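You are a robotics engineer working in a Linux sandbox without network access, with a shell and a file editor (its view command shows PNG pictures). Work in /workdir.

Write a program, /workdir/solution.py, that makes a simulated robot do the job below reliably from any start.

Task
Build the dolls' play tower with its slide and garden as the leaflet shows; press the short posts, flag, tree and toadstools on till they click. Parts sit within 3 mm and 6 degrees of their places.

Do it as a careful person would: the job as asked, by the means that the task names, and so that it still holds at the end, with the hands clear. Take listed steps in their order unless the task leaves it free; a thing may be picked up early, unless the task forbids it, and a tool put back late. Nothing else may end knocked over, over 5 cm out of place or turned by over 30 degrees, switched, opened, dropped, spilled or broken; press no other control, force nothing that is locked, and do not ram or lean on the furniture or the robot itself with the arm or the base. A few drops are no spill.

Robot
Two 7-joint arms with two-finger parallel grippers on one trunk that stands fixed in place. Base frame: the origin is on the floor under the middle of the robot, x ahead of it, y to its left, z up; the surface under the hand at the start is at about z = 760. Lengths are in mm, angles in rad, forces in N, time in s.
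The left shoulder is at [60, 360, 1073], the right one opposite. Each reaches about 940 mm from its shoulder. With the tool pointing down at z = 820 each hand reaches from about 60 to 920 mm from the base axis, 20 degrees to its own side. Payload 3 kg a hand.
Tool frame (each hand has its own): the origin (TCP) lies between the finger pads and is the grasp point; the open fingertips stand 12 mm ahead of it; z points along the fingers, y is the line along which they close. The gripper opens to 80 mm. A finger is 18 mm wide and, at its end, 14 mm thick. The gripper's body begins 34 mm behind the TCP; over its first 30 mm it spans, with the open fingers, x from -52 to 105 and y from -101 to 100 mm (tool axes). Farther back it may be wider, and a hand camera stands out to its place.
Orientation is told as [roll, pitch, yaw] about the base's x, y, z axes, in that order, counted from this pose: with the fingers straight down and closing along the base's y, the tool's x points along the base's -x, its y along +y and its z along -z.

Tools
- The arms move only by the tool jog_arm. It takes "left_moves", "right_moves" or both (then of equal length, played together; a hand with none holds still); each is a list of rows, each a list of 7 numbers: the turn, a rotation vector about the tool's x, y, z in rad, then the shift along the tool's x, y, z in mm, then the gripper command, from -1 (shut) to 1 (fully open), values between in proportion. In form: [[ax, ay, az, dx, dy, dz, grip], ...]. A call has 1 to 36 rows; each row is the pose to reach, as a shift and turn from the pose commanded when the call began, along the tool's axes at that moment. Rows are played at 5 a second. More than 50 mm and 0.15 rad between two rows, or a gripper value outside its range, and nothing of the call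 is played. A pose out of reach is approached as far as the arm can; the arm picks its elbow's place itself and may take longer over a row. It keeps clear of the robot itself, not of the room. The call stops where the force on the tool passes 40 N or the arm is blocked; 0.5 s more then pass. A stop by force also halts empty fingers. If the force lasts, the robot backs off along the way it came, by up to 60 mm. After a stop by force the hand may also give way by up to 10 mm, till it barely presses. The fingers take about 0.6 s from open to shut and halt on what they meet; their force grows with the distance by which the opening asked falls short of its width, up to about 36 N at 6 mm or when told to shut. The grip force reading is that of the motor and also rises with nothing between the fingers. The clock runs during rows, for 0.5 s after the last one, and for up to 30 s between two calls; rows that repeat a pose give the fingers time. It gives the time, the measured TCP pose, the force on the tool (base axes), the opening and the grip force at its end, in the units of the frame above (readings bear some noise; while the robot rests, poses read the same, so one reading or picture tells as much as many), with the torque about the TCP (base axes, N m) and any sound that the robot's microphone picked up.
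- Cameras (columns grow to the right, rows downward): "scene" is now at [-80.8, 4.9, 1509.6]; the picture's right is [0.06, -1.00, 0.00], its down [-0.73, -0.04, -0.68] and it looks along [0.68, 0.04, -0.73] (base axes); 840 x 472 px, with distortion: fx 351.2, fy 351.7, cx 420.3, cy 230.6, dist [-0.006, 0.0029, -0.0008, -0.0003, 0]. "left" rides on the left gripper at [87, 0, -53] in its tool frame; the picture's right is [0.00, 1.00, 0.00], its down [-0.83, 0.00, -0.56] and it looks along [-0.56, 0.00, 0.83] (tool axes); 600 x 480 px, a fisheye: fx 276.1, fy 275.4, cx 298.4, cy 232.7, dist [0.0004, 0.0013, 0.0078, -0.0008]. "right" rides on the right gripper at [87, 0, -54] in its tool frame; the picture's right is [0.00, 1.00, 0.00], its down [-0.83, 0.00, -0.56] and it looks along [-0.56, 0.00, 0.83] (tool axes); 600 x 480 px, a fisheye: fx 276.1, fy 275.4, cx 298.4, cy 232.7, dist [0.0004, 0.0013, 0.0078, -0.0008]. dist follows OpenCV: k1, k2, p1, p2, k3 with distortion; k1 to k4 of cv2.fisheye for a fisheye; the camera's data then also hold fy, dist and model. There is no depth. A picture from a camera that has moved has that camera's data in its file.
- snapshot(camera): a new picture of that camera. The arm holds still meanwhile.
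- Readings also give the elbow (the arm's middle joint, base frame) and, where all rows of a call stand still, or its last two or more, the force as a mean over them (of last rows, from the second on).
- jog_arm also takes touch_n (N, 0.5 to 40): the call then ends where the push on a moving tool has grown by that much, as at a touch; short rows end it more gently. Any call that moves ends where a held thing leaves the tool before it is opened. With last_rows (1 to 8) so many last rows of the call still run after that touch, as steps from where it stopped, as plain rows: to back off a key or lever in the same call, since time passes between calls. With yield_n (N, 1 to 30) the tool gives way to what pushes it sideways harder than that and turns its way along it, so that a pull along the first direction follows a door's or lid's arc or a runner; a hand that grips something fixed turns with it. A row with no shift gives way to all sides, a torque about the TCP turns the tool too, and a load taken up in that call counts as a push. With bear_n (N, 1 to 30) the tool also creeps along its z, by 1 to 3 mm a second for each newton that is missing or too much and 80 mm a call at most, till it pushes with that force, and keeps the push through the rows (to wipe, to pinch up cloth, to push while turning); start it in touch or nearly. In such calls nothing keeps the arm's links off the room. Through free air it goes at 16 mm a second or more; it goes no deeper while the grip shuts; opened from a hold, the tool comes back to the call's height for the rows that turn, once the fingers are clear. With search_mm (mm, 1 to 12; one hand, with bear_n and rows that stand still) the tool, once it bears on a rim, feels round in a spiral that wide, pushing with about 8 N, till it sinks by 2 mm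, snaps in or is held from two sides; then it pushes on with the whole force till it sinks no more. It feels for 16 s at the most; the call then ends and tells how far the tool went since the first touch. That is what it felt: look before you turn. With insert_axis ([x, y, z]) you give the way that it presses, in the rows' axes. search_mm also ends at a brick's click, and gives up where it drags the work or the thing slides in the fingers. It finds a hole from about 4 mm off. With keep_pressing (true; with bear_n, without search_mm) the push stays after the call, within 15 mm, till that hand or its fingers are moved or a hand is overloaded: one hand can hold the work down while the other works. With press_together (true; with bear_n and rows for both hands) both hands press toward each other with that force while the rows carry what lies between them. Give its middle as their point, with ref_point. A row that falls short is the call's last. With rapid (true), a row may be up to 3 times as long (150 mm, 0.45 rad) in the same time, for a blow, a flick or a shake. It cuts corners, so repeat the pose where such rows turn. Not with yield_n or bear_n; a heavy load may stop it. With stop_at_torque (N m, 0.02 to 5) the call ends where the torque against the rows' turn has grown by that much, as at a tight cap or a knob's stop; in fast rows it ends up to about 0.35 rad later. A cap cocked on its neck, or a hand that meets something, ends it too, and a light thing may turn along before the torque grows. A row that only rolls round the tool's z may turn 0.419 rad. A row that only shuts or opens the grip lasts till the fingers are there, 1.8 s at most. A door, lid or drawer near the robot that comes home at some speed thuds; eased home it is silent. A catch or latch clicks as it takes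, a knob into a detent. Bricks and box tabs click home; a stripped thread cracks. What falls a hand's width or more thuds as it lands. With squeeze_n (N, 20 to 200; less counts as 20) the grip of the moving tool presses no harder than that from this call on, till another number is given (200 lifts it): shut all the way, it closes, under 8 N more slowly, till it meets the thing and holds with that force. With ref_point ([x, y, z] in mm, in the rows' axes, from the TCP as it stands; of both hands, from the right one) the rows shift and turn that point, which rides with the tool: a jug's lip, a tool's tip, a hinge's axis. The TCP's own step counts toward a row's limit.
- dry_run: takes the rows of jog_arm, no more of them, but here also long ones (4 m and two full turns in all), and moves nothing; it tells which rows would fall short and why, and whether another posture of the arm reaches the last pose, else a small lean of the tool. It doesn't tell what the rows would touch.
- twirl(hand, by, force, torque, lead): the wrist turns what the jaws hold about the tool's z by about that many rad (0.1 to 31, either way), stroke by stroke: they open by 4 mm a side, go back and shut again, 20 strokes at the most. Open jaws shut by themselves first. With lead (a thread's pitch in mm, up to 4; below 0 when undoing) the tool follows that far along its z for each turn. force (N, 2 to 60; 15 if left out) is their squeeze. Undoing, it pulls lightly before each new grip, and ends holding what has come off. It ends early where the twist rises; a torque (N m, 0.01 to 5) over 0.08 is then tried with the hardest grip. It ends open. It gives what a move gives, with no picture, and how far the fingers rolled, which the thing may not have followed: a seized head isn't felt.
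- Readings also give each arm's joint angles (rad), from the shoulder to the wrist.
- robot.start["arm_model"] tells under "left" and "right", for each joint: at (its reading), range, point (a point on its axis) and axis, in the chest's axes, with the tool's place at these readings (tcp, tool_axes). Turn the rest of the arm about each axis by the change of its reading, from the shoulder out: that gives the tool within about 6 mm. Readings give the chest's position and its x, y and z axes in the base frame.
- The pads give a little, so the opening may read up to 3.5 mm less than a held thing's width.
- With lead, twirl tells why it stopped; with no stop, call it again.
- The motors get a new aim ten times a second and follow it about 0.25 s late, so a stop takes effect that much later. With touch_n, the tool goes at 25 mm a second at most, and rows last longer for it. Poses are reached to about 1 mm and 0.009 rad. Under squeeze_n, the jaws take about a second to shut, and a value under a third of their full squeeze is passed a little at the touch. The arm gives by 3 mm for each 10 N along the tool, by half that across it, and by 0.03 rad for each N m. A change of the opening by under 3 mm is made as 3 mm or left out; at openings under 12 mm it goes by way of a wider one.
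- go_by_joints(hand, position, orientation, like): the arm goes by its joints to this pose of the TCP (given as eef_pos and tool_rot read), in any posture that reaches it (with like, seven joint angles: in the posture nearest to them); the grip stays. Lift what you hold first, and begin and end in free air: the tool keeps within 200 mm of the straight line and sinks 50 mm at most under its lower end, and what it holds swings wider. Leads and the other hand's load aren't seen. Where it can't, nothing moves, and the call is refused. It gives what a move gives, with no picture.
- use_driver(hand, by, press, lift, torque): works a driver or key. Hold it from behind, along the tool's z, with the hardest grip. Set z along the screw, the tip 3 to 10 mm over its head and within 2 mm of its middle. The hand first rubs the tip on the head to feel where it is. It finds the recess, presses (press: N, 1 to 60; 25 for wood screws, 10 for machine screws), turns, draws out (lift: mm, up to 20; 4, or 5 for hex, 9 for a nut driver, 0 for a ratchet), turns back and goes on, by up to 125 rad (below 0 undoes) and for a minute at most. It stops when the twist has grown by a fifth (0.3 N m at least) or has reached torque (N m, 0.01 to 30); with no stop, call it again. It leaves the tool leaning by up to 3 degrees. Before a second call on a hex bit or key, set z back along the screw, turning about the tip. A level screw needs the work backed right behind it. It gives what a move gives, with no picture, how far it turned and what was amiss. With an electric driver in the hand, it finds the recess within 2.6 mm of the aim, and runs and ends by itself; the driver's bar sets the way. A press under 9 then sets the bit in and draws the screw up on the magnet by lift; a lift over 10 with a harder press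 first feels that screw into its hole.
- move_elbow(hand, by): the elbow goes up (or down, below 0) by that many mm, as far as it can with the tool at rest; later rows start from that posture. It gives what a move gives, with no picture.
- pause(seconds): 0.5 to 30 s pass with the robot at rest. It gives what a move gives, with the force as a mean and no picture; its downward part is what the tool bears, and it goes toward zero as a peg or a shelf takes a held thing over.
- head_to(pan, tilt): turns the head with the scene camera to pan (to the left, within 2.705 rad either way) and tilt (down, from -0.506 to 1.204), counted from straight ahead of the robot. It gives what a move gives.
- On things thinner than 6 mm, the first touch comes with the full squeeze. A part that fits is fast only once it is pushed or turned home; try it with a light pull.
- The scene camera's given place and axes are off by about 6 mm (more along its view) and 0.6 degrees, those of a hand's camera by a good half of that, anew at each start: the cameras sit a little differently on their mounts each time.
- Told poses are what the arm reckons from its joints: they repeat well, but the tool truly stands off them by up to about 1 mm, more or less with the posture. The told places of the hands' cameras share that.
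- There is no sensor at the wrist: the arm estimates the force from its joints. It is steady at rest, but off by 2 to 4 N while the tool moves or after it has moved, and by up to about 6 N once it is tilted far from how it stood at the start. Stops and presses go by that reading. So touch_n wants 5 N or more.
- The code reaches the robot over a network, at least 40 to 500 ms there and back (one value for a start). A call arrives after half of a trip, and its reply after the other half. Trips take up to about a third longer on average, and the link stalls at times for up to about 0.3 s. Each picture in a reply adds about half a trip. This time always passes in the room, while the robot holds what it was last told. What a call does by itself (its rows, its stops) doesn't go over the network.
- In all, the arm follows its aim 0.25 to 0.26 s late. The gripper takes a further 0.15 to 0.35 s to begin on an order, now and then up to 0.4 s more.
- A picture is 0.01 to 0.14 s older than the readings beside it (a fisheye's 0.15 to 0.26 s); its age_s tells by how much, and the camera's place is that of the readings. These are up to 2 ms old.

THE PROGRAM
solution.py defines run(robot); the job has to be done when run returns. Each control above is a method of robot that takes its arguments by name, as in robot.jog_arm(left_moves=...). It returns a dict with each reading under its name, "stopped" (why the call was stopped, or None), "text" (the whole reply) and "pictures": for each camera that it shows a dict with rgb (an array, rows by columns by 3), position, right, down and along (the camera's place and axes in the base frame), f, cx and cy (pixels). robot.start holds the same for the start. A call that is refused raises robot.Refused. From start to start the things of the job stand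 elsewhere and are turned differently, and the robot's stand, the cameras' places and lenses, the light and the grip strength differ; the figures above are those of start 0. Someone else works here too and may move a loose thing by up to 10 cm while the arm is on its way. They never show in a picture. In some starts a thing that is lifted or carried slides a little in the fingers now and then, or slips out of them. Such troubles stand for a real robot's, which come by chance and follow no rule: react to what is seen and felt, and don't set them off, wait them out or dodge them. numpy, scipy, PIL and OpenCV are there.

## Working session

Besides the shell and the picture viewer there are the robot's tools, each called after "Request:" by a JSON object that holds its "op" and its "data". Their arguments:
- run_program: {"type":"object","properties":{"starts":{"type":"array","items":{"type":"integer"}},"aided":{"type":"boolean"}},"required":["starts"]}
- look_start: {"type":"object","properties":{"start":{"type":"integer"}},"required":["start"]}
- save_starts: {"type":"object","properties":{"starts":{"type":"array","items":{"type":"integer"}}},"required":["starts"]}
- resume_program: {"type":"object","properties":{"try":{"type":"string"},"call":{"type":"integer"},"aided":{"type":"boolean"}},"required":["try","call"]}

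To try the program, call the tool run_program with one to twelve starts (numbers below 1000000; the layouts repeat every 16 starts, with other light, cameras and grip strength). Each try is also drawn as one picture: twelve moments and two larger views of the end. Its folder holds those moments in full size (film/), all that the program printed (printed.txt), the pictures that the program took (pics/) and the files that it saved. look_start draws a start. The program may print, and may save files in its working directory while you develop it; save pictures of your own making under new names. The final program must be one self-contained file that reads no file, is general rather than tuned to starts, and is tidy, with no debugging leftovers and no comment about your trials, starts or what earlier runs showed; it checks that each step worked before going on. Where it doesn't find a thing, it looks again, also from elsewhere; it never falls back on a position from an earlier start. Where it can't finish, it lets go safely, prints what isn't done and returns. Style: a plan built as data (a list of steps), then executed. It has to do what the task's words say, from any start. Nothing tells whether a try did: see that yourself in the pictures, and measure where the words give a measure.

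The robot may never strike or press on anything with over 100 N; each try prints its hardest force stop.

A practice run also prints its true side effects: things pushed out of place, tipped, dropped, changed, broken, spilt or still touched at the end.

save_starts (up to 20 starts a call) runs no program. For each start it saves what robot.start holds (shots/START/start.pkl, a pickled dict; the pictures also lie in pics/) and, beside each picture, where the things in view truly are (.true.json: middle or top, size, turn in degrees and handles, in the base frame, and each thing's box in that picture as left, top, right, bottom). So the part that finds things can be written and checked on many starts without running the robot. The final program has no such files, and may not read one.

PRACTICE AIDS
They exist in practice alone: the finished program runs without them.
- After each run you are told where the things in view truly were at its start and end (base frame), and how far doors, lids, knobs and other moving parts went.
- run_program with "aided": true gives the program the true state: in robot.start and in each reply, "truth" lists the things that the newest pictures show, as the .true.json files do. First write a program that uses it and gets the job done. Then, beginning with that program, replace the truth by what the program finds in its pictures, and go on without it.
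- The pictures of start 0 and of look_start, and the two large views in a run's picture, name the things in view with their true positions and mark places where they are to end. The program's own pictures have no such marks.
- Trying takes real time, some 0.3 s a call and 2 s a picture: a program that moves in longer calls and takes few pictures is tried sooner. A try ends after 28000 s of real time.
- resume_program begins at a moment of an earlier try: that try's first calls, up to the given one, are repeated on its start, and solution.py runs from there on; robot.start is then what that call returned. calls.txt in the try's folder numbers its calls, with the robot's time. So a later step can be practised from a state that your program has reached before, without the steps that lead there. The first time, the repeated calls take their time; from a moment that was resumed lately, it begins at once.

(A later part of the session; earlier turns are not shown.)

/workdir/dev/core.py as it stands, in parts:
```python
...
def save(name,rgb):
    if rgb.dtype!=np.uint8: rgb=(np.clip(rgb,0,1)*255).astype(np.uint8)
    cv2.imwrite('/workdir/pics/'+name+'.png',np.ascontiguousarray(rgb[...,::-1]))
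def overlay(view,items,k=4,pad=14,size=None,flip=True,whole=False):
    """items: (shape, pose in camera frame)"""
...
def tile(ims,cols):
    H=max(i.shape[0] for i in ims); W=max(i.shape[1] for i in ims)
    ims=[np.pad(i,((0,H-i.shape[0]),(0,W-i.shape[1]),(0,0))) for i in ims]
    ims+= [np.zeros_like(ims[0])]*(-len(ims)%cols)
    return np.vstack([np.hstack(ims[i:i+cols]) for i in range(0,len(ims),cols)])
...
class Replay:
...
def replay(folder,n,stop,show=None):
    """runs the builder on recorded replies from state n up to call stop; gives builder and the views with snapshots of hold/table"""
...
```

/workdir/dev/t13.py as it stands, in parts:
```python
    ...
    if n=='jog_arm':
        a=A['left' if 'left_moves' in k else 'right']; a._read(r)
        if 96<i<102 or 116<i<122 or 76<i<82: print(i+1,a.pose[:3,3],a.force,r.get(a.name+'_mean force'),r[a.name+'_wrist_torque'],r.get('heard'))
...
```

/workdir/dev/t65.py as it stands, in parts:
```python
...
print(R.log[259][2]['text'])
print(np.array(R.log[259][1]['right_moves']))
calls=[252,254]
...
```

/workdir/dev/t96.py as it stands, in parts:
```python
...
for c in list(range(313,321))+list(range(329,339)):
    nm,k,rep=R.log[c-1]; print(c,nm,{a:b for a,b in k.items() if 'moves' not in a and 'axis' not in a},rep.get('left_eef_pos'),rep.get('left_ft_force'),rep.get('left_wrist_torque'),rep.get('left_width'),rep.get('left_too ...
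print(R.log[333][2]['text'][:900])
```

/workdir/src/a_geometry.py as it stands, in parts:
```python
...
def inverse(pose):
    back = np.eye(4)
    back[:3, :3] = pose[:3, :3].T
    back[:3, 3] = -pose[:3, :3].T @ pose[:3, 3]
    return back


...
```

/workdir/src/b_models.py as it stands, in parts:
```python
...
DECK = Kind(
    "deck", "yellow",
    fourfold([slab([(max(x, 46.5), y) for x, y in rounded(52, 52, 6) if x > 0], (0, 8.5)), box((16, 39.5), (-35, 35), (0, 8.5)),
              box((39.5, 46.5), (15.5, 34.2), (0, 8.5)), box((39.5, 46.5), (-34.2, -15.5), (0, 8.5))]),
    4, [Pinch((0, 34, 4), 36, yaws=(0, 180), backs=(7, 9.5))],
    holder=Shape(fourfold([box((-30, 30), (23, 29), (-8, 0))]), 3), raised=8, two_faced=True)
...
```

View /workdir/pics/v.png

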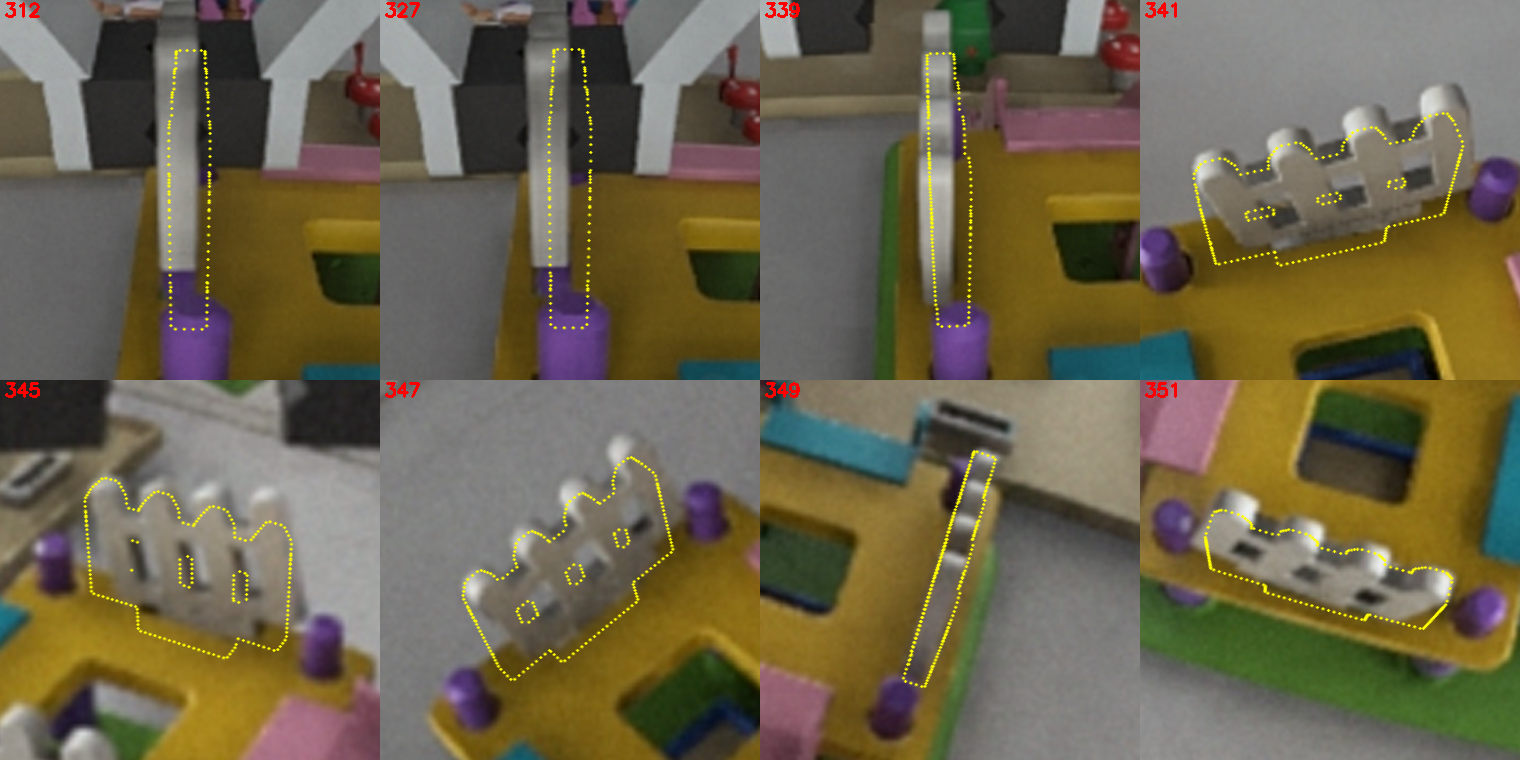

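```bash
cd /workdir/dev; cat > t97.py <<'EOF'
from core import *
f='030_start94'
b,seen=replay(f,190,264)
ims=[]
for c in [k for k in sorted(seen) if k>200][:16]:
    v,things=seen[c]; p=[p for k,p in things if k is DECK][0]
    if c<211: p=[p for k,p in seen[212 if 212 in seen else 213][1] if k is DECK][0]
    im=overlay(v,[(DECK.looks[0][0],inverse(v.pose)@p)],size=(380,330),pad=35); cv2.putText(im,str(c),(4,16),0,.6,(255,0,0),2); ims.append(im)
save('v',tile(ims,4))
R=Replay(f)
for c in list(range(196,202))+list(range(222,228))+list(range(233,237))+list(range(259,263)):
    nm,k,rep=R.log[c-1]; a='right' if 'right_moves' in k else 'left'; print(c,nm,rep.get(a+'_eef_pos'),rep.get(a+'_ft_force'),rep.get(a+'_width'),rep.get(a+'_tool_rot'),rep.get('stopped'),rep.get('heard'))
for c,(nm,k,rep) in enumerate(R.log[:300],1):
    if 'left_moves' in k and c>186: print(c,rep['left_joint angles'],rep['left_eef_pos'])
EOF
python t97.py 2>&1 | cut -c1-200 | tail -120
```

```text
== deck deck left 0 0 (0, 34, 4) 0.5
elbow left 28 [ 318.  428. 1261.] [ 314.  392. 1276.] 0.1 [-0.46  0.75  0.69  1.65 -0.56  0.95 -2.71] [-0.26  0.66  0.44  1.66 -0.35  0.89 -2.83]
part [-0.14 -0.07 -0.06  0.    0.    0.  ] 0.8 1.0 797
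deck: stopped in row 22 (left hand): the held thing left the tool; the commanded pose is now the measured one
TROUBLE stopped in row 22 (left hand): the held thing left the tool; the commanded pose is now the measured one
unsure tall post 0.15 0.29 144 5
tray [-0.01 -0.1  -0.98  0.   -0.    0.  ] 0.68 1015
locate deck [688. 158. 791.] | 1256 [686. 162. 784.] 172 0.86 0.97 | 1253 [686. 162. 784.] 172 0.86 0.97 | 1252 [686. 161. 776.] 8 0.86 0.96
tray [ 1.13 -0.35 -1.22  0.    0.   -0.  ] 0.68 1117
locate tall post [645. 230. 809.] | 245 [651. 221. 764.] 12 0.69 0.74 | 234 [651. 221. 764.] 12 0.67 0.74 | 198 [639. 233. 845.] 168 0.59 0.80
== deck None left 32 None None 1.0
part [ 1.62  0.    0.46  0.    0.   -0.01] 0.78 0.93 231
deck: the fingers shut on nothing
TROUBLE the fingers shut on nothing
== deck None right 32 None None 0.6
part [ 3.98  5.25  0.19 -0.    0.   -0.09] 0.53 0.69 163
deck: the fingers shut on nothing
TROUBLE the fingers shut on nothing
== deck None right 0 None None 0.9
short 746.4272957574732 2.8241930304864415 t_joint angles: [-0.157, -0.654, -0.269, 2.588, -0.173, 1.19, 0.161]
right_elbow: [-71.1, -361.1, 1372.0]
right joints allow a turn about the tool's z of: [3.142, -4.712]
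chest position: [0.2, 0.1, 1073.1]
chest axes: [[1.0, 0.0, 0.0], [0.0, 1.0, 0.0], [0.0, 0.0, 1.0]]
head pan, tilt: [0.068, 0.777]
deck: the arm fell short
TROUBLE the arm fell short
replay diverged at 241 move_elbow snapshot
196 jog_arm [737.3, 284.8, 781.9] [1.1, -1.4, 0.1] 47.5 [-0.005, 0.0, 3.136] None None
197 jog_arm [737.3, 284.8, 781.8] [1.2, -0.8, 0.0] 35.0 [-0.004, 0.0, -3.138] None None
198 jog_arm [737.3, 285.1, 795.6] [1.2, 0.4, -0.8] 35.0 [-0.004, 0.0, -3.138] None None
199 jog_arm [706.7, 172.9, 909.4] [1.8, 0.4, -0.9] 0.0 [-0.003, 0.0, -1.104] stopped in row 22 (left hand): the held thing left the tool; the commanded pose is now the measured one None
200 jog_arm [706.5, 172.7, 909.0] [1.8, 0.4, -1.0] 0.0 [-0.004, 0.0, -1.108] None None
201 jog_arm [706.5, 172.6, 909.1] [1.6, 0.3, -0.8] 47.0 [-0.004, 0.0, -1.108] None None
222 jog_arm [593.2, 149.1, 826.1] [2.0, 1.4, -0.1] 55.0 [-0.005, -0.557, 0.005] None None
223 snapshot None None None None None None
224 jog_arm [618.9, 150.2, 790.3] [2.6, 1.0, 0.0] 55.0 [0.005, -0.557, -0.009] None None
225 jog_arm [618.8, 150.4, 790.3] [2.7, 1.6, 0.2] 0.0 [0.005, -0.555, -0.009] None None
226 jog_arm [618.8, 150.4, 790.3] [2.9, 1.5, 0.0] 55.0 [0.005, -0.557, -0.009] None None
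227 jog_arm [594.5, 150.4, 828.0] [2.0, 2.5, 0.5] 55.0 [0.005, -0.555, -0.009] None None
233 snapshot None None None None None None
234 jog_arm [622.7, 160.2, 788.6] [-2.1, -0.4, 1.2] 55.2 [0.002, -0.557, -0.091] None None
235 jog_arm [622.3, 160.5, 789.1] [-0.8, 0.1, 2.0] 0.0 [0.002, -0.555, -0.091] None None
236 jog_arm [621.9, 160.4, 789.1] [0.0, -0.5, 1.1] 55.2 [0.0, -0.555, -0.091] None None
259 snapshot None None None None None None
260 jog_arm [623.9, 157.8, 788.3] [1.9, 1.2, -1.1] 55.0 [0.002, -0.316, -0.034] None None
261 jog_arm [623.8, 158.0, 788.3] [1.2, 1.3, -1.2] 0.0 [0.003, -0.316, -0.034] None None
262 jog_arm [623.8, 158.2, 788.2] [1.4, 2.3, -0.8] 54.5 [0.003, -0.316, -0.034] None None
187 [0.412, 0.784, 0.075, 1.461, -0.206, 0.813, 0.906] [724.8, 35.1, 867.3]
189 [0.241, 0.89, 0.333, 1.194, -0.339, 1.175, -0.529] [732.3, 38.5, 895.9]
191 [-0.457, 0.747, 0.686, 1.648, -0.562, 0.953, -2.712] [736.6, 284.1, 888.4]
194 [-0.236, 0.771, 0.403, 1.651, -0.396, 0.803, -2.801] [737.8, 283.6, 827.5]
196 [-0.216, 0.857, 0.375, 1.628, -0.429, 0.742, -2.786] [737.3, 284.8, 781.9]
197 [-0.216, 0.855, 0.374, 1.628, -0.428, 0.74, -2.779] [737.3, 284.8, 781.8]
198 [-0.223, 0.829, 0.384, 1.635, -0.419, 0.759, -2.782] [737.3, 285.1, 795.6]
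199 [0.169, 0.56, 0.127, 1.705, -0.086, 0.883, -0.773] [706.7, 172.9, 909.4]
200 [0.169, 0.562, 0.129, 1.703, -0.084, 0.883, -0.777] [706.5, 172.7, 909.0]
201 [0.169, 0.562, 0.129, 1.703, -0.084, 0.883, -0.777] [706.5, 172.6, 909.1]
203 [0.55, 0.487, -0.201, 1.861, 0.124, 0.812, 1.283] [657.2, 132.2, 900.7]
205 [0.302, 0.475, 0.012, 1.847, -0.003, 0.904, -0.002] [655.4, 167.2, 902.0]
207 [0.04, 0.511, 0.25, 1.826, -0.169, 0.829, -1.428] [683.3, 189.6, 900.7]
209 [-0.12, 0.513, 0.459, 1.922, -0.426, 0.616, -2.679] [685.0, 156.9, 903.7]
211 [0.489, 0.375, -0.216, 2.044, 0.124, 0.738, 1.272] [631.8, 196.0, 899.9]
212 [0.489, 0.375, -0.218, 2.044, 0.12, 0.73, 1.274] [633.6, 196.3, 900.5]
214 [0.258, 0.365, -0.033, 2.019, 0.016, 0.846, -0.005] [628.2, 228.7, 902.7]
216 [0.035, 0.389, 0.145, 2.016, -0.087, 0.738, -1.48] [654.4, 255.4, 900.0]
218 [-0.154, 0.389, 0.382, 2.093, -0.325, 0.538, -2.738] [659.4, 221.8, 903.2]
220 [1.337, 0.394, -0.998, 2.513, -0.679, -0.138, 1.161] [554.5, 150.5, 887.4]
222 [1.066, 0.616, -0.757, 2.356, -0.632, -0.25, 1.175] [593.2, 149.1, 826.1]
224 [0.958, 0.74, -0.672, 2.241, -0.616, -0.278, 1.169] [618.9, 150.2, 790.3]
225 [0.958, 0.74, -0.672, 2.241, -0.616, -0.276, 1.169] [618.8, 150.4, 790.3]
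226 [0.958, 0.74, -0.672, 2.241, -0.616, -0.276, 1.169] [618.8, 150.4, 790.3]
227 [1.059, 0.607, -0.75, 2.358, -0.618, -0.241, 1.143] [594.5, 150.4, 828.0]
229 [1.977, 0.749, -2.55, 2.562, 0.414, 1.267, -0.382] [380.3, 521.4, 1099.1]
240 [2.588, -0.642, -2.192, 1.951, -0.67, 0.904, -0.03] [638.7, 169.7, 902.5]
243 [2.754, -0.531, -2.388, 1.969, -0.489, 0.834, -0.138] [638.5, 169.1, 902.9]
245 [2.567, -0.548, -2.25, 2.039, -0.59, 0.824, 1.749] [628.4, 199.8, 899.6]
247 [2.351, -0.705, -2.033, 1.993, -0.738, 1.033, 0.473] [624.1, 233.3, 903.1]
250 [2.349, -0.688, -2.096, 1.986, -0.756, 0.925, -1.054] [649.9, 258.6, 899.8]
253 [2.386, -0.634, -2.122, 2.066, -0.894, 0.723, -2.379] [654.4, 226.8, 903.5]
256 [2.538, -0.466, -2.199, 2.269, -1.075, 0.504, 1.169] [587.8, 154.8, 890.8]
258 [2.546, -0.737, -2.211, 2.149, -1.396, 0.606, 1.335] [608.1, 154.0, 832.1]
260 [2.566, -0.895, -2.246, 2.058, -1.536, 0.635, 1.342] [623.9, 157.8, 788.3]
261 [2.566, -0.894, -2.246, 2.059, -1.536, 0.635, 1.342] [623.8, 158.0, 788.3]
262 [2.566, -0.894, -2.246, 2.059, -1.536, 0.637, 1.342] [623.8, 158.2, 788.2]
263 [2.482, -0.796, -2.149, 2.145, -1.45, 0.653, 1.307] [609.7, 158.1, 831.3]
266 [2.325, -0.763, -1.948, 1.927, -0.826, 1.059, -0.04] [652.1, 223.0, 933.2]
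269 [2.737, -0.559, -2.477, 1.981, -0.489, 0.77, -0.241] [651.2, 222.1, 872.9]
271 [2.623, -0.745, -2.365, 1.93, -0.738, 0.784, -0.098] [657.6, 226.7, 828.0]
272 [2.623, -0.745, -2.365, 1.93, -0.738, 0.784, -0.098] [657.6, 226.7, 828.0]
273 [2.562, -0.752, -2.29, 1.93, -0.773, 0.829, -0.079] [657.4, 227.0, 841.8]
275 [2.307, -0.199, -1.986, 2.574, -0.37, 0.515, 0.377] [473.9, 197.2, 873.7]
277 [2.487, -0.326, -2.203, 2.546, -0.602, 0.469, 0.545] [474.4, 195.3, 838.7]
279 [2.534, -0.353, -2.26, 2.541, -0.667, 0.456, 0.593] [473.6, 195.9, 828.0]
281 [2.491, -0.396, -2.227, 2.529, -0.745, 0.475, 0.648] [474.0, 195.6, 824.2]
282 [2.492, -0.396, -2.229, 2.529, -0.747, 0.475, 0.649] [474.1, 195.5, 824.1]
283 [2.253, -0.271, -1.946, 2.562, -0.52, 0.536, 0.489] [473.6, 195.8, 869.3]
285 [2.327, -0.618, -2.08, 1.963, -0.667, 0.962, -0.209] [656.7, 270.8, 933.0]
288 [2.492, -0.632, -2.299, 1.983, -0.649, 0.819, -0.222] [656.7, 271.8, 874.1]
290 [2.505, -0.747, -2.323, 1.962, -0.782, 0.784, -0.145] [657.1, 271.6, 828.1]
291 [2.505, -0.747, -2.323, 1.963, -0.782, 0.784, -0.145] [657.1, 271.6, 828.1]
292 [2.484, -0.724, -2.295, 1.97, -0.763, 0.803, -0.154] [656.6, 271.3, 842.0]
294 [2.859, -1.562, -1.557, 1.801, -1.557, 1.58, 0.733] [492.8, -98.4, 875.0]
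295 [2.857, -1.562, -1.559, 1.803, -1.555, 1.578, 0.733] [492.6, -98.4, 875.1]
296 [2.857, -1.492, -1.573, 1.801, -1.491, 1.548, 0.73] [492.5, -98.5, 889.7]
298 [2.857, -1.45, -1.599, 1.803, -1.457, 1.513, 0.728] [492.4, -98.5, 889.7]
299 [2.857, -1.45, -1.599, 1.803, -1.457, 1.513, 0.728] [492.4, -98.5, 889.7]
300 [2.857, -1.435, -1.581, 1.799, -1.436, 1.527, 0.724] [492.4, -98.3, 903.3]
```

```bash
cd /workdir; ls; wc -l src/*; cat dev/cfg.json; cat src/a_geometry.py src/b_models.py
```

```text
__pycache__
build.sh
dev
old
pics
runs
shots
solution.py
src
start0
   218 src/a_geometry.py
   221 src/b_models.py
   351 src/c_vision.py
   246 src/d_arm.py
   418 src/e_table.py
   296 src/f_planner.py
   220 src/g_survey.py
   393 src/h_hands.py
   210 src/i_builder.py
  2573 total
{}
import math
from collections.abc import Callable
from contextlib import suppress
from copy import copy
from dataclasses import dataclass, field, replace
from functools import cache, cached_property, lru_cache
from itertools import compress, islice, product

import cv2
import numpy as np
from scipy import ndimage
from scipy.spatial import ConvexHull, cKDTree
from scipy.spatial.transform import Rotation

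# ---------------------------------------------------------------------------
# Poses (4 x 4 matrices, mm)
# ---------------------------------------------------------------------------

UP = np.array([0.0, 0.0, 1.0])
DEG = math.pi / 180
FINGERS_DOWN = np.diag([-1.0, 1.0, -1.0, 1.0])


def shift(x=0.0, y=0.0, z=0.0):
    pose = np.eye(4)
    pose[:3, 3] = x, y, z
    return pose


def turn(x=0.0, y=0.0, z=0.0):
    """The pose that turns by a rotation vector."""
    pose = np.eye(4)
    pose[:3, :3] = cv2.Rodrigues(np.array([x, y, z], float))[0]
    return pose


def turning(direction, onto):
    """The pose that turns one direction onto another by the shortest way."""
    return turn(*Rotation.align_vectors([onto], [direction])[0].as_rotvec())


def nudge(six):
    return shift(*six[:3]) @ turn(*six[3:])


def inverse(pose):
    back = np.eye(4)
    back[:3, :3] = pose[:3, :3].T
    back[:3, 3] = -pose[:3, :3].T @ pose[:3, 3]
    return back


def apply(pose, points):
    return np.asarray(points, float) @ pose[:3, :3].T + pose[:3, 3]


def rotation_vector(pose):
    return Rotation.from_matrix(pose[:3, :3]).as_rotvec()


def unit(vectors):
    return vectors / (np.linalg.norm(vectors, axis=-1, keepdims=True) + 1e-12)


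def heading(pose):
    return math.atan2(pose[1, 0], pose[0, 0])


def lean(pose):
    """The angle between a pose's z axis and the vertical."""
    return math.acos(np.clip(pose[2, 2], -1, 1))


def wrap(angle, period=2 * math.pi):
    return (angle + period / 2) % period - period / 2


def distance(a, b):
    return float(np.linalg.norm(a[:3, 3] - b[:3, 3]))


def angle_between(a, b):
    return float(np.linalg.norm(rotation_vector(inverse(a) @ b)))


def blend(a, b, share):
    """The pose that lies a share of the way from a to b."""
    pose = a @ turn(*rotation_vector(inverse(a) @ b) * share)
    pose[:3, 3] = a[:3, 3] + (b[:3, 3] - a[:3, 3]) * share
    return pose


# ---------------------------------------------------------------------------
# Shapes: unions of convex pieces
# ---------------------------------------------------------------------------

class Shape:
    """A solid that knows its outline from any eye point and what rays and points meet it."""

    def __init__(self, pieces, spacing=1.5):
        planes, self.first, samples = [], [], []
        for piece in pieces:
            hull = ConvexHull(piece)
            self.first.append(sum(map(len, planes)))
            planes.append(np.unique(hull.equations.round(6), axis=0))
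            samples.append(self._edge_samples(hull, spacing))
        self.pieces = pieces
        self.planes = np.vstack(planes).astype(np.float32)
        self.corners = np.vstack(pieces)
        samples = np.vstack(samples)
        samples = samples[self.gap(samples[:, :3]) > -0.05]
        self.points, self.tangents, self.side_a, self.side_b = np.hsplit(samples, 4)
        self.low, self.high = self.corners.min(0), self.corners.max(0)
        self.middle = (self.low + self.high) / 2
        self.radius = np.linalg.norm(self.corners - self.middle, axis=1).max()

    @staticmethod
    def _edge_samples(hull, spacing):
        face, corner = np.nonzero(hull.neighbors > np.arange(len(hull.simplices))[:, None])
        side_a = hull.equations[face, :3]
        side_b = hull.equations[hull.neighbors[face, corner], :3]
        start = hull.points[hull.simplices[face, (corner + 1) % 3]]
        run = hull.points[hull.simplices[face, (corner + 2) % 3]] - start
        count = np.ceil(np.linalg.norm(run, axis=1) / spacing).astype(int)
        count[(side_a * side_b).sum(1) > 1 - 1e-7] = 0
        edge = np.repeat(np.arange(len(count)), count)
        rank = np.arange(len(edge)) - (np.cumsum(count) - count)[edge] + 0.5
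        step = run[edge] / count[edge, None]
        return np.hstack([start[edge] + step * rank[:, None], step, side_a[edge], side_b[edge]])

    @cached_property
    def surface(self):
        """Points all over the surface, about 3 mm apart."""
        points, random = [self.corners, self.points], np.random.default_rng(0)
        for piece in self.pieces:
            faces = piece[ConvexHull(piece).simplices]
            areas = np.linalg.norm(np.cross(faces[:, 1] - faces[:, 0], faces[:, 2] - faces[:, 0]), axis=1) / 2
            faces = np.repeat(faces, (areas / 5).astype(int), axis=0)
            points.append((random.dirichlet((1, 1, 1), len(faces))[..., None] * faces).sum(1))
        points = np.vstack(points)
        points = points[np.unique((points / 3).round(), axis=0, return_index=True)[1]]
        return points[self.gap(points) > -0.05]

    def gap(self, points):
        """About how far the points are from the solid; below 0 inside."""
        heights = points.astype(np.float32) @ self.planes[:, :3].T + self.planes[:, 3]
        return np.maximum.reduceat(heights, self.first, axis=1).min(1)

    def entry(self, eye, rays):
        """How far from the eye each ray enters the solid; infinite where it misses."""
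        slope = rays.astype(np.float32) @ self.planes[:, :3].T
        slope[slope == 0] = 1e-9
        reach = -(self.planes[:, :3] @ eye.astype(np.float32) + self.planes[:, 3]) / slope
        enter = np.maximum.reduceat(np.where(slope < 0, reach, 0), self.first, axis=1)
        leave = np.minimum.reduceat(np.where(slope > 0, reach, np.inf), self.first, axis=1)
        return np.where(enter < leave, enter, np.inf).min(1)

    def outline(self, eye, most=500):
        """Points on the outline, their tangents, and the directions out of it."""
        sight = self.points - eye
        on_rim = np.flatnonzero(((sight * self.side_a).sum(1) > 0) != ((sight * self.side_b).sum(1) > 0))
        on_rim = on_rim[::len(on_rim) // (3 * most) + 1]
        rays = unit(sight[on_rim])
        outward = unit(np.cross(rays, self.tangents[on_rim]))
        outward *= np.sign((outward * (self.side_a + self.side_b)[on_rim]).sum(1))[:, None]
        free = np.isinf(self.entry(eye, rays + 0.001 * outward))
        free[free] = np.isinf(self.entry(eye, (rays + 0.008 * outward)[free]))
        return self.points[on_rim][free], self.tangents[on_rim][free], outward[free]


def ring(radius, z, x=0.0, y=0.0, sides=24):
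    angles = (np.arange(sides) + 0.5) * 2 * math.pi / sides
    return np.column_stack([x + radius * np.cos(angles), y + radius * np.sin(angles), np.full(sides, z)])


def turned(profile, x=0.0, y=0.0, sides=24):
    """A convex piece that is round about z, from (radius, z) pairs."""
    return np.vstack([ring(radius, z, x, y, sides) for radius, z in profile])


def box(xs, ys, zs):
    return np.array([[x, y, z] for x in xs for y in ys for z in zs], float)


def slab(corners, zs):
    """A convex outline in x, y, drawn out along z."""
    return np.array([[x, y, z] for x, y in corners for z in zs], float)


def panel(corners, ys):
    """A convex outline in x, z, drawn out along y."""
    return np.array([[x, y, z] for x, z in corners for y in ys], float)


def rounded(half_x, half_y, radius):
    """The outline of a rectangle with round corners."""
    arc = np.linspace(0, math.pi / 2, 6)
    return [(sx * (half_x - radius + radius * math.cos(a)), sy * (half_y - radius + radius * math.sin(a)))
            for sx in (-1, 1) for sy in (-1, 1) for a in arc]


def rod(radius, low, high, x=0.0, y=0.0):
    return turned([(radius, low), (radius, high)], x, y)


def both_sides(corners, inner, outer):
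    return [panel(corners, (inner, outer)), panel(corners, (-inner, -outer))]


def strip(upper, lower):
    """The four-cornered pieces of the band between two lines of points."""
    return [[upper[k], upper[k + 1], lower[k + 1], lower[k]] for k in range(len(upper) - 1)]


def fourfold(pieces):
    return [apply(turn(z=k * math.pi / 2), piece) for k in range(4) for piece in pieces]


# ---------------------------------------------------------------------------
# The kit (z = 0 at each part's foot)
# ---------------------------------------------------------------------------

@dataclass
class Pinch:
    """A way for the pads to hold a part."""
    point: tuple              # the middle between the pads
    width: float
    yaws: tuple = (0,)        # degrees about the part's z; at 0 the fingers close along its y
    backs: tuple = (2,)       # how far the TCP may stand back from the point, best first
    cost: float = 0.0
    cant: float = 0.0         # by how many degrees a thin wall swings into line with pads that meet it askew
    tilts: tuple = (0, 180)   # the least and the most degrees by which the hand may lean from the part's z
    corner: float = 0.0       # how far the point lies toward the pads' lower corner, with the part on its side


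@dataclass(eq=False)
class Kind:
    """A sort of thing: its shape, its colour and how it can be held."""
    name: str
    colour: str
    pieces: list              # what shows in that colour
    folds: int                # how many turns about z leave it alike; 0 if it is round
    pinches: list = field(default_factory=list)
    body: list = None         # the pieces of the solid, where they differ from those that show
    marks: list = field(default_factory=list)     # (pieces, colour) of patches on it
    screen: Shape = None      # a piece of another colour that may hide some of it
    holder: Shape = None      # what keeps it upright on its tray
    raised: float = 0.0       # how far above the tray's floor that is
    two_faced: bool = False   # whether it looks the same upside down
    pale: bool = False        # whether it is about as white as the table
    head: tuple = None        # the height at which the fingertips can press it home, and their opening

    def __post_init__(self):
        spacing = 3 if np.ptp(np.vstack(self.pieces)) > 150 else 1.5
        self.looks = [(Shape(pieces, spacing), colour) for pieces, colour in [(self.pieces, self.colour)] + self.marks]
        self.solid = Shape(self.body or self.pieces, 3)
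        count = self.folds or 24
        self.turns = [turn(z=2 * math.pi * k / count) for k in range(count)]
        foot = self.solid.corners[self.solid.corners[:, 2] < 0.5]
        self.feet = self.solid.corners - self.solid.surface.mean(0)
        self.stands = np.ptp(foot[:, :2], axis=0).min() > 12

    @cached_property
    def attitudes(self):
        """All the ways in which it can be turned, some 18 degrees apart."""
        rolls = np.arange(0, 2 * math.pi / self.folds, math.pi / 10) if self.folds else [0]
        return [turn(z=toward) @ turn(y=tilt) @ turn(z=roll) for tilt in np.linspace(0, math.pi, 11)
                for toward in np.linspace(0, 2 * math.pi, max(round(20 * math.sin(tilt)), 1), endpoint=False) for roll in rolls]

    def grounded(self, pose):
        """The pose, turned as it is, with the middle over the origin and the lowest point at z = 0."""
        x, y, _ = apply(pose, self.solid.middle)
        return shift(-x, -y, -apply(pose, self.solid.corners)[:, 2].min()) @ pose

    def toppled(self, pose):
        """The pose in which it comes to rest when it is let go on a level floor, turned as given."""
        down = start = -pose[2, :3]
        for step in np.geomspace(0.06, 0.003, 400):
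            foot = self.feet[np.argmax(self.feet @ down)]
            down = unit(down - step * unit(foot - (foot @ down) * down))
        return self.grounded(pose @ turning(down, start))


TOWER = shift(-38, 22)
CORNERS = [(-40, -40), (-40, 40), (40, -40), (40, 40)]
POST_SOCKETS = [(TOWER[0, 3] + x, TOWER[1, 3] + y) for x, y in CORNERS]
TREE_SOCKET = (92, -52)
TOADSTOOL_PINS = [(-84, -60), (-24, -60)]
STONES = [(14, -66), (33, -54), (52, -42)]
TRAY_FLOOR, PLATE_TOP, HOLDER_DEPTH = 4.0, 8.0, 11.0
FALLEN = (40, 140)            # the tilts of the pinches that are meant for a part on its side

TRAY_COUNT = 2
TRAY = Kind("tray", "sand", [box((-182, 182), (-90, 90), (0, 13))], 2)
TRAY_RIM = Shape([box((-182, 182), (side * 86, side * 90), (12, 13)) for side in (-1, 1)]
                 + [box((side * 178, side * 182), (-90, 90), (12, 13)) for side in (-1, 1)], 3)

SOCKET, PIN = Shape([rod(10.2, -1, 11)], 3), Shape([rod(4, 0, 10)], 3)

LAWN = np.vstack([slab(rounded(130, 85, 14), (0, 7)), slab(rounded(129, 84, 13), (8,))])
PLATE = Kind(
    "plate", "lawn", [LAWN], 1,
    body=([LAWN] + [rod(9.5, 8, 20, *at) for at in POST_SOCKETS + [TREE_SOCKET]] + [rod(3.8, 8, 17.5, *at) for at in TOADSTOOL_PINS]
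          + [apply(TOWER, wall) for wall in fourfold([box((23, 25.5), (-25.5, 25.5), (8, 13))])]),
    marks=[([apply(shift(*at) @ turn(z=0.5), rod(1, 8.07, 8.1) * [8, 6, 1]) for at in STONES], "sand")])
PLATE_HOLES = Shape([rod(5.3, 19.2, 19.23, *at) for at in POST_SOCKETS + [TREE_SOCKET]])

SANDPIT = Kind(
    "sandpit", "blue", [box((-22, 22), (-22, 22), (0, 18))], 4,
    [Pinch((x, 0, 13), 44, backs=(7, 9, 10.5), cost=abs(x) / 8) for x in (0, -8, 8)]
    + [Pinch((0, 0, 5), 44, backs=(7, 10.5), cost=1, tilts=(110, 180))])

SHORT_POST = Kind(
    "short post", "purple",
    [turned([(3.7, 0), (4.9, 1.3), (4.9, 11.3)]), rod(8.4, 11.3, 38.3), rod(8.1, 38.3, 56.4), turned([(5, 56.4), (5, 77.7), (3.2, 79.5)])],
    0, [Pinch((0, 0, 50), 15.6, backs=(4, 8, 10.5)), Pinch((0, 0, 67), 10, backs=(8, 10.5), cost=1, tilts=FALLEN),
        Pinch((0, 0, 25), 16.4, backs=(8, 10.5), cost=2, tilts=FALLEN)], holder=SOCKET, raised=1, head=(79.5, 0))

TALL_POST = Kind(
    "tall post", "magenta", [rod(8.4, 0, 17), rod(7.8, 17, 81.5), turned([(5, 81.5), (5, 87.4), (3.4, 89.1)])],
    0, [Pinch((0, 0, 62), 15, backs=(3, 10.5)), Pinch((0, 0, 70), 15, backs=(3,), cost=0.3)]
    + [Pinch((0, 0, z), 15.5, backs=(8, 10.5), cost=1, tilts=FALLEN) for z in (72, 45, 25)], holder=PIN)

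DECK = Kind(
    "deck", "yellow",
    fourfold([slab([(max(x, 46.5), y) for x, y in rounded(52, 52, 6) if x > 0], (0, 8.5)), box((16, 39.5), (-35, 35), (0, 8.5)),
              box((39.5, 46.5), (15.5, 34.2), (0, 8.5)), box((39.5, 46.5), (-34.2, -15.5), (0, 8.5))]),
    4, [Pinch((0, 34, 4), 36, yaws=(0, 180), backs=(7, 9.5))],
    holder=Shape(fourfold([box((-30, 30), (23, 29), (-8, 0))]), 3), raised=8, two_faced=True)

RAILING = Kind(
    "railing", "bright",
    [box((-13.5, 13.5), (-3, 3), (0, 8)), box((-28, 28), (-3, 3), (8, 15)), box((-28, 28), (-3, 3), (29.5, 35))]
    + [panel([(x - 4.5, 15), (x + 4.5, 15), (x + 4.5, 38.5), (x + 2.2, 42.5), (x - 2.2, 42.5), (x - 4.5, 38.5)], (-3, 3))
       for x in (-23.5, -7.9, 7.9, 23.5)],
    2, [Pinch((x, 0, 33), 6, backs=(3, 8, 11), cost=abs(x) / 20, cant=8) for x in (0, -21, 21)]
    + [Pinch((0, 0, 30), 56, yaws=(90,), backs=(4, 10.5), cost=8),
       Pinch((0, 0, 31), 56, yaws=(90,), backs=(12.3,), cost=8, tilts=(45, 75), corner=6.5)],
    holder=Shape([box((-19, 19), (-7, 7), (-1, 8))], 3), raised=1, pale=True)
# Strips up one face at either end, and how it stands with the corner of its tab caught on the slot's rim at that end.
RAILING_ENDS = np.array([box(side * np.arange(19, 26, 2), (3,), np.arange(5, 17.1, 0.5)) for side in (-1, 1)])
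RAILING_PERCHES = [shift(-25 * side, 0, 8) @ turn(y=-0.19 * side) @ shift(28 * side, 0, -8) for side in (-1, 1)]

ROOF = Kind(
    "roof", "teal",
    [np.vstack([box((-56.3, 56.3), (-56.3, 56.3), (9, 12.5)), box((-10.5, 10.5), (-10.5, 10.5), (38,))]), rod(10.7, 38, 50.5),
     turned([(3.8, 50.5), (3.8, 58.5), (2.9, 59.5)])] + [rod(10.2, 0, 9, *at) for at in CORNERS],
    4, [Pinch((0, 0, 45), 20, yaws=range(0, 90, 15), backs=(7.5, 10))])

TRUNK = Kind(
    "trunk", "brown",
    [turned([(3.7, 0), (5, 1.3), (5, 11.2)]), turned([(9.5, 11.2), (7.5, 17.5)]), turned([(7.5, 17.5), (7, 51)]),
     turned([(7, 51), (7.6, 57)]), turned([(3.9, 57), (3.9, 64.7), (3, 65.7)])],
    0, [Pinch((0, 0, 42), 15, backs=(3, 10.5))] + [Pinch((0, 0, z), 14.5, backs=(8, 10.5), cost=1, tilts=FALLEN) for z in (48, 28)],
    holder=SOCKET, raised=1, head=(65.7, 0))

CROWN = Kind(
    "crown", "leaf", [turned([(12, 10), (20, 13.8), (22.6, 17), (23.1, 30.8), (19.5, 36.9), (10.2, 46.4)]), rod(8.4, 0, 10)],
    0, [Pinch((0, 0, 24), 45.5, backs=(3, 7, 9))], head=(46.2, 0))

CAP, STEM = turned([(15, 14.3), (15, 21), (11, 25), (7.1, 27.9)]), rod(9, 0, 14.3)
TOADSTOOL = Kind(
    "toadstool", "red", [CAP], 0, [Pinch((0, 0, 18), 29.5, backs=(3, 7, 9))],
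    body=[CAP, STEM], screen=Shape([STEM], 3), head=(27.9, 0))

FLAG = Kind(
    "flag", "red", [turned([(7.6, 0), (7.6, 13.7), (2, 16)]), rod(1.8, 16, 40.2), panel([(0, 26), (22, 32.5), (0, 39.5)], (-0.7, 0.7))],
    1, [Pinch((0, 0, 9), 15.4, yaws=(0, 180), backs=(6, 8, 10.5))]
    + [Pinch((0, 0, 9), 15.4, yaws=(by, -by, 180 + by, 180 - by), backs=(6, 8), cost=by / 40) for by in (15, 30)]
    + [Pinch((0, 0, 7), 15.2, yaws=(*range(45, 136, 15), *range(225, 316, 15)), backs=(9, 11.5), cost=1, tilts=FALLEN)],
    holder=PIN, head=(16, 7))

LADDER = Kind(
    "ladder", "teal",
    both_sides([(-23.6, 0), (11, 0), (11, 78.5), (1, 78.5), (-23.6, 8)], 21.3, 24)
    + [box((x, x + 11), (-22, 22), (z - 1.25, z + 1.25)) for x, z in ((-18.6, 16.4), (-12.7, 32.9), (-7, 49.4))]
    + [box((8.5, 27.3), (-24, 24), (65.8, 68.2)), box((20.4, 25), (-14, 14), (58.5, 65.8))],
    1, [Pinch((-2, 0, 58), 48, yaws=(0, 180), backs=(3, 8)), Pinch((-5, 0, 48), 48, yaws=(0, 180), backs=(3, 8), cost=0.5)]
    + [Pinch((-1, y, 42), 24, yaws=(90, 270), backs=(2, 6), cost=3, tilts=FALLEN) for y in (-22.6, 22.6)])
LADDER_TAB = 22.7

SLIDE_WALL = [(-46.6, 78.7), (-35, 74.5), (-24, 66.7), (-8, 51.7), (0, 43.9), (10, 34.8), (20, 27.3), (30, 21.5), (45, 16.5), (63, 13.5)]
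SLIDE_BED = [(-46.6, 65.3), (-35, 61.1), (-24, 53.7), (-8, 39.1), (0, 31), (10, 21.7), (20, 13.7), (30, 8), (45, 2.5), (63, 0)]
SLIDE = Kind(
    "slide", "pink",
    [piece for part in strip(SLIDE_WALL, SLIDE_BED) for piece in both_sides(part, 22.5, 25)]
    + [panel(part, (-22.5, 22.5)) for part in strip([(x, z + 2.8) for x, z in SLIDE_BED], SLIDE_BED)]
    + both_sides([(-46.6, 0), (-24, 0), (-33, 34), (-46.6, 34)], 22.5, 25)
    + both_sides([(-46.6, 34), (-33, 34), (-30, 58), (-46.6, 66)], 22.5, 25)
    + [box((-63.8, -46.6), (-25, 25), (65.6, 68)), box((-61.8, -57), (-14, 14), (58, 65.6))],
    1, [Pinch((-28, 0, 63), 50, yaws=(0, 180), backs=(2, 6))]
    + [Pinch((-34, y, 69), 2.5, yaws=(0, 180), backs=(9, 11), cost=3, cant=13) for y in (-23.75, 23.75)]
    + [Pinch((-39, y, 30), 15, yaws=(90, 270), backs=(4, 7), cost=3, tilts=FALLEN) for y in (-23.75, 23.75)])
SLIDE_TAB = -59.4

KIT = [(ROOF, 1), (DECK, 1), (SLIDE, 1), (LADDER, 1), (CROWN, 1), (SANDPIT, 1), (SHORT_POST, 4), (TALL_POST, 4),
       (TOADSTOOL, 2), (TRUNK, 1), (FLAG, 1), (RAILING, 2)]


# ---------------------------------------------------------------------------
# The plan: the leaflet's steps in their order
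# ---------------------------------------------------------------------------

@dataclass(eq=False)
class Step:
    """One part goes to its seat, straight down."""
    name: str
    kind: Kind
    seat: np.ndarray          # in the plate's frame
    travel: float             # from where it first overlaps what takes it down to the seat
    host: Kind = None         # the parts that take it, if not the plate
    clicks: bool = False
    sways: bool = False       # whether it rests on posts that have play
    inspected: bool = False   # whether all that is built is looked over after it

    @cached_property
    def shape(self):
        """The seated part in the plate's frame."""
        return Shape([apply(self.seat, piece) for piece in self.kind.pieces])


SLOT = 43.0
PLAN = [
    Step("sandpit", SANDPIT, TOWER @ shift(z=8), 5),
    *[Step(f"short post {k + 1}", SHORT_POST, shift(*at, 8.6), 11.5, clicks=True) for k, at in enumerate(POST_SOCKETS)],
    Step("deck", DECK, TOWER @ shift(z=65.2), 22.9, SHORT_POST),
    Step("ladder", LADDER, TOWER @ shift(-SLOT - LADDER_TAB, 0, 8.2), 7.5, DECK),
    Step("slide", SLIDE, TOWER @ shift(SLOT - SLIDE_TAB, 0, 8.2), 8, DECK),
    Step("railing 1", RAILING, TOWER @ shift(0, -SLOT, 66), 8, DECK),
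    Step("railing 2", RAILING, TOWER @ shift(0, SLOT, 66), 8, DECK, inspected=True),
    *[Step(f"tall post {k + 1}", TALL_POST, shift(*at, 73.6), 14.3, SHORT_POST) for k, at in enumerate(POST_SOCKETS)],
    Step("roof", ROOF, TOWER @ shift(z=154.6), 8, TALL_POST, sways=True),
    Step("trunk", TRUNK, shift(*TREE_SOCKET, 8.7), 11.5, clicks=True),
    Step("flag", FLAG, TOWER @ shift(z=205.5), 8.5, ROOF, clicks=True, sways=True),
    *[Step(f"toadstool {k + 1}", TOADSTOOL, shift(*at, 8), 9.5, clicks=True) for k, at in enumerate(TOADSTOOL_PINS)],
    Step("crown", CROWN, shift(*TREE_SOCKET, 65.7), 9, TRUNK, clicks=True, inspected=True),
]
```

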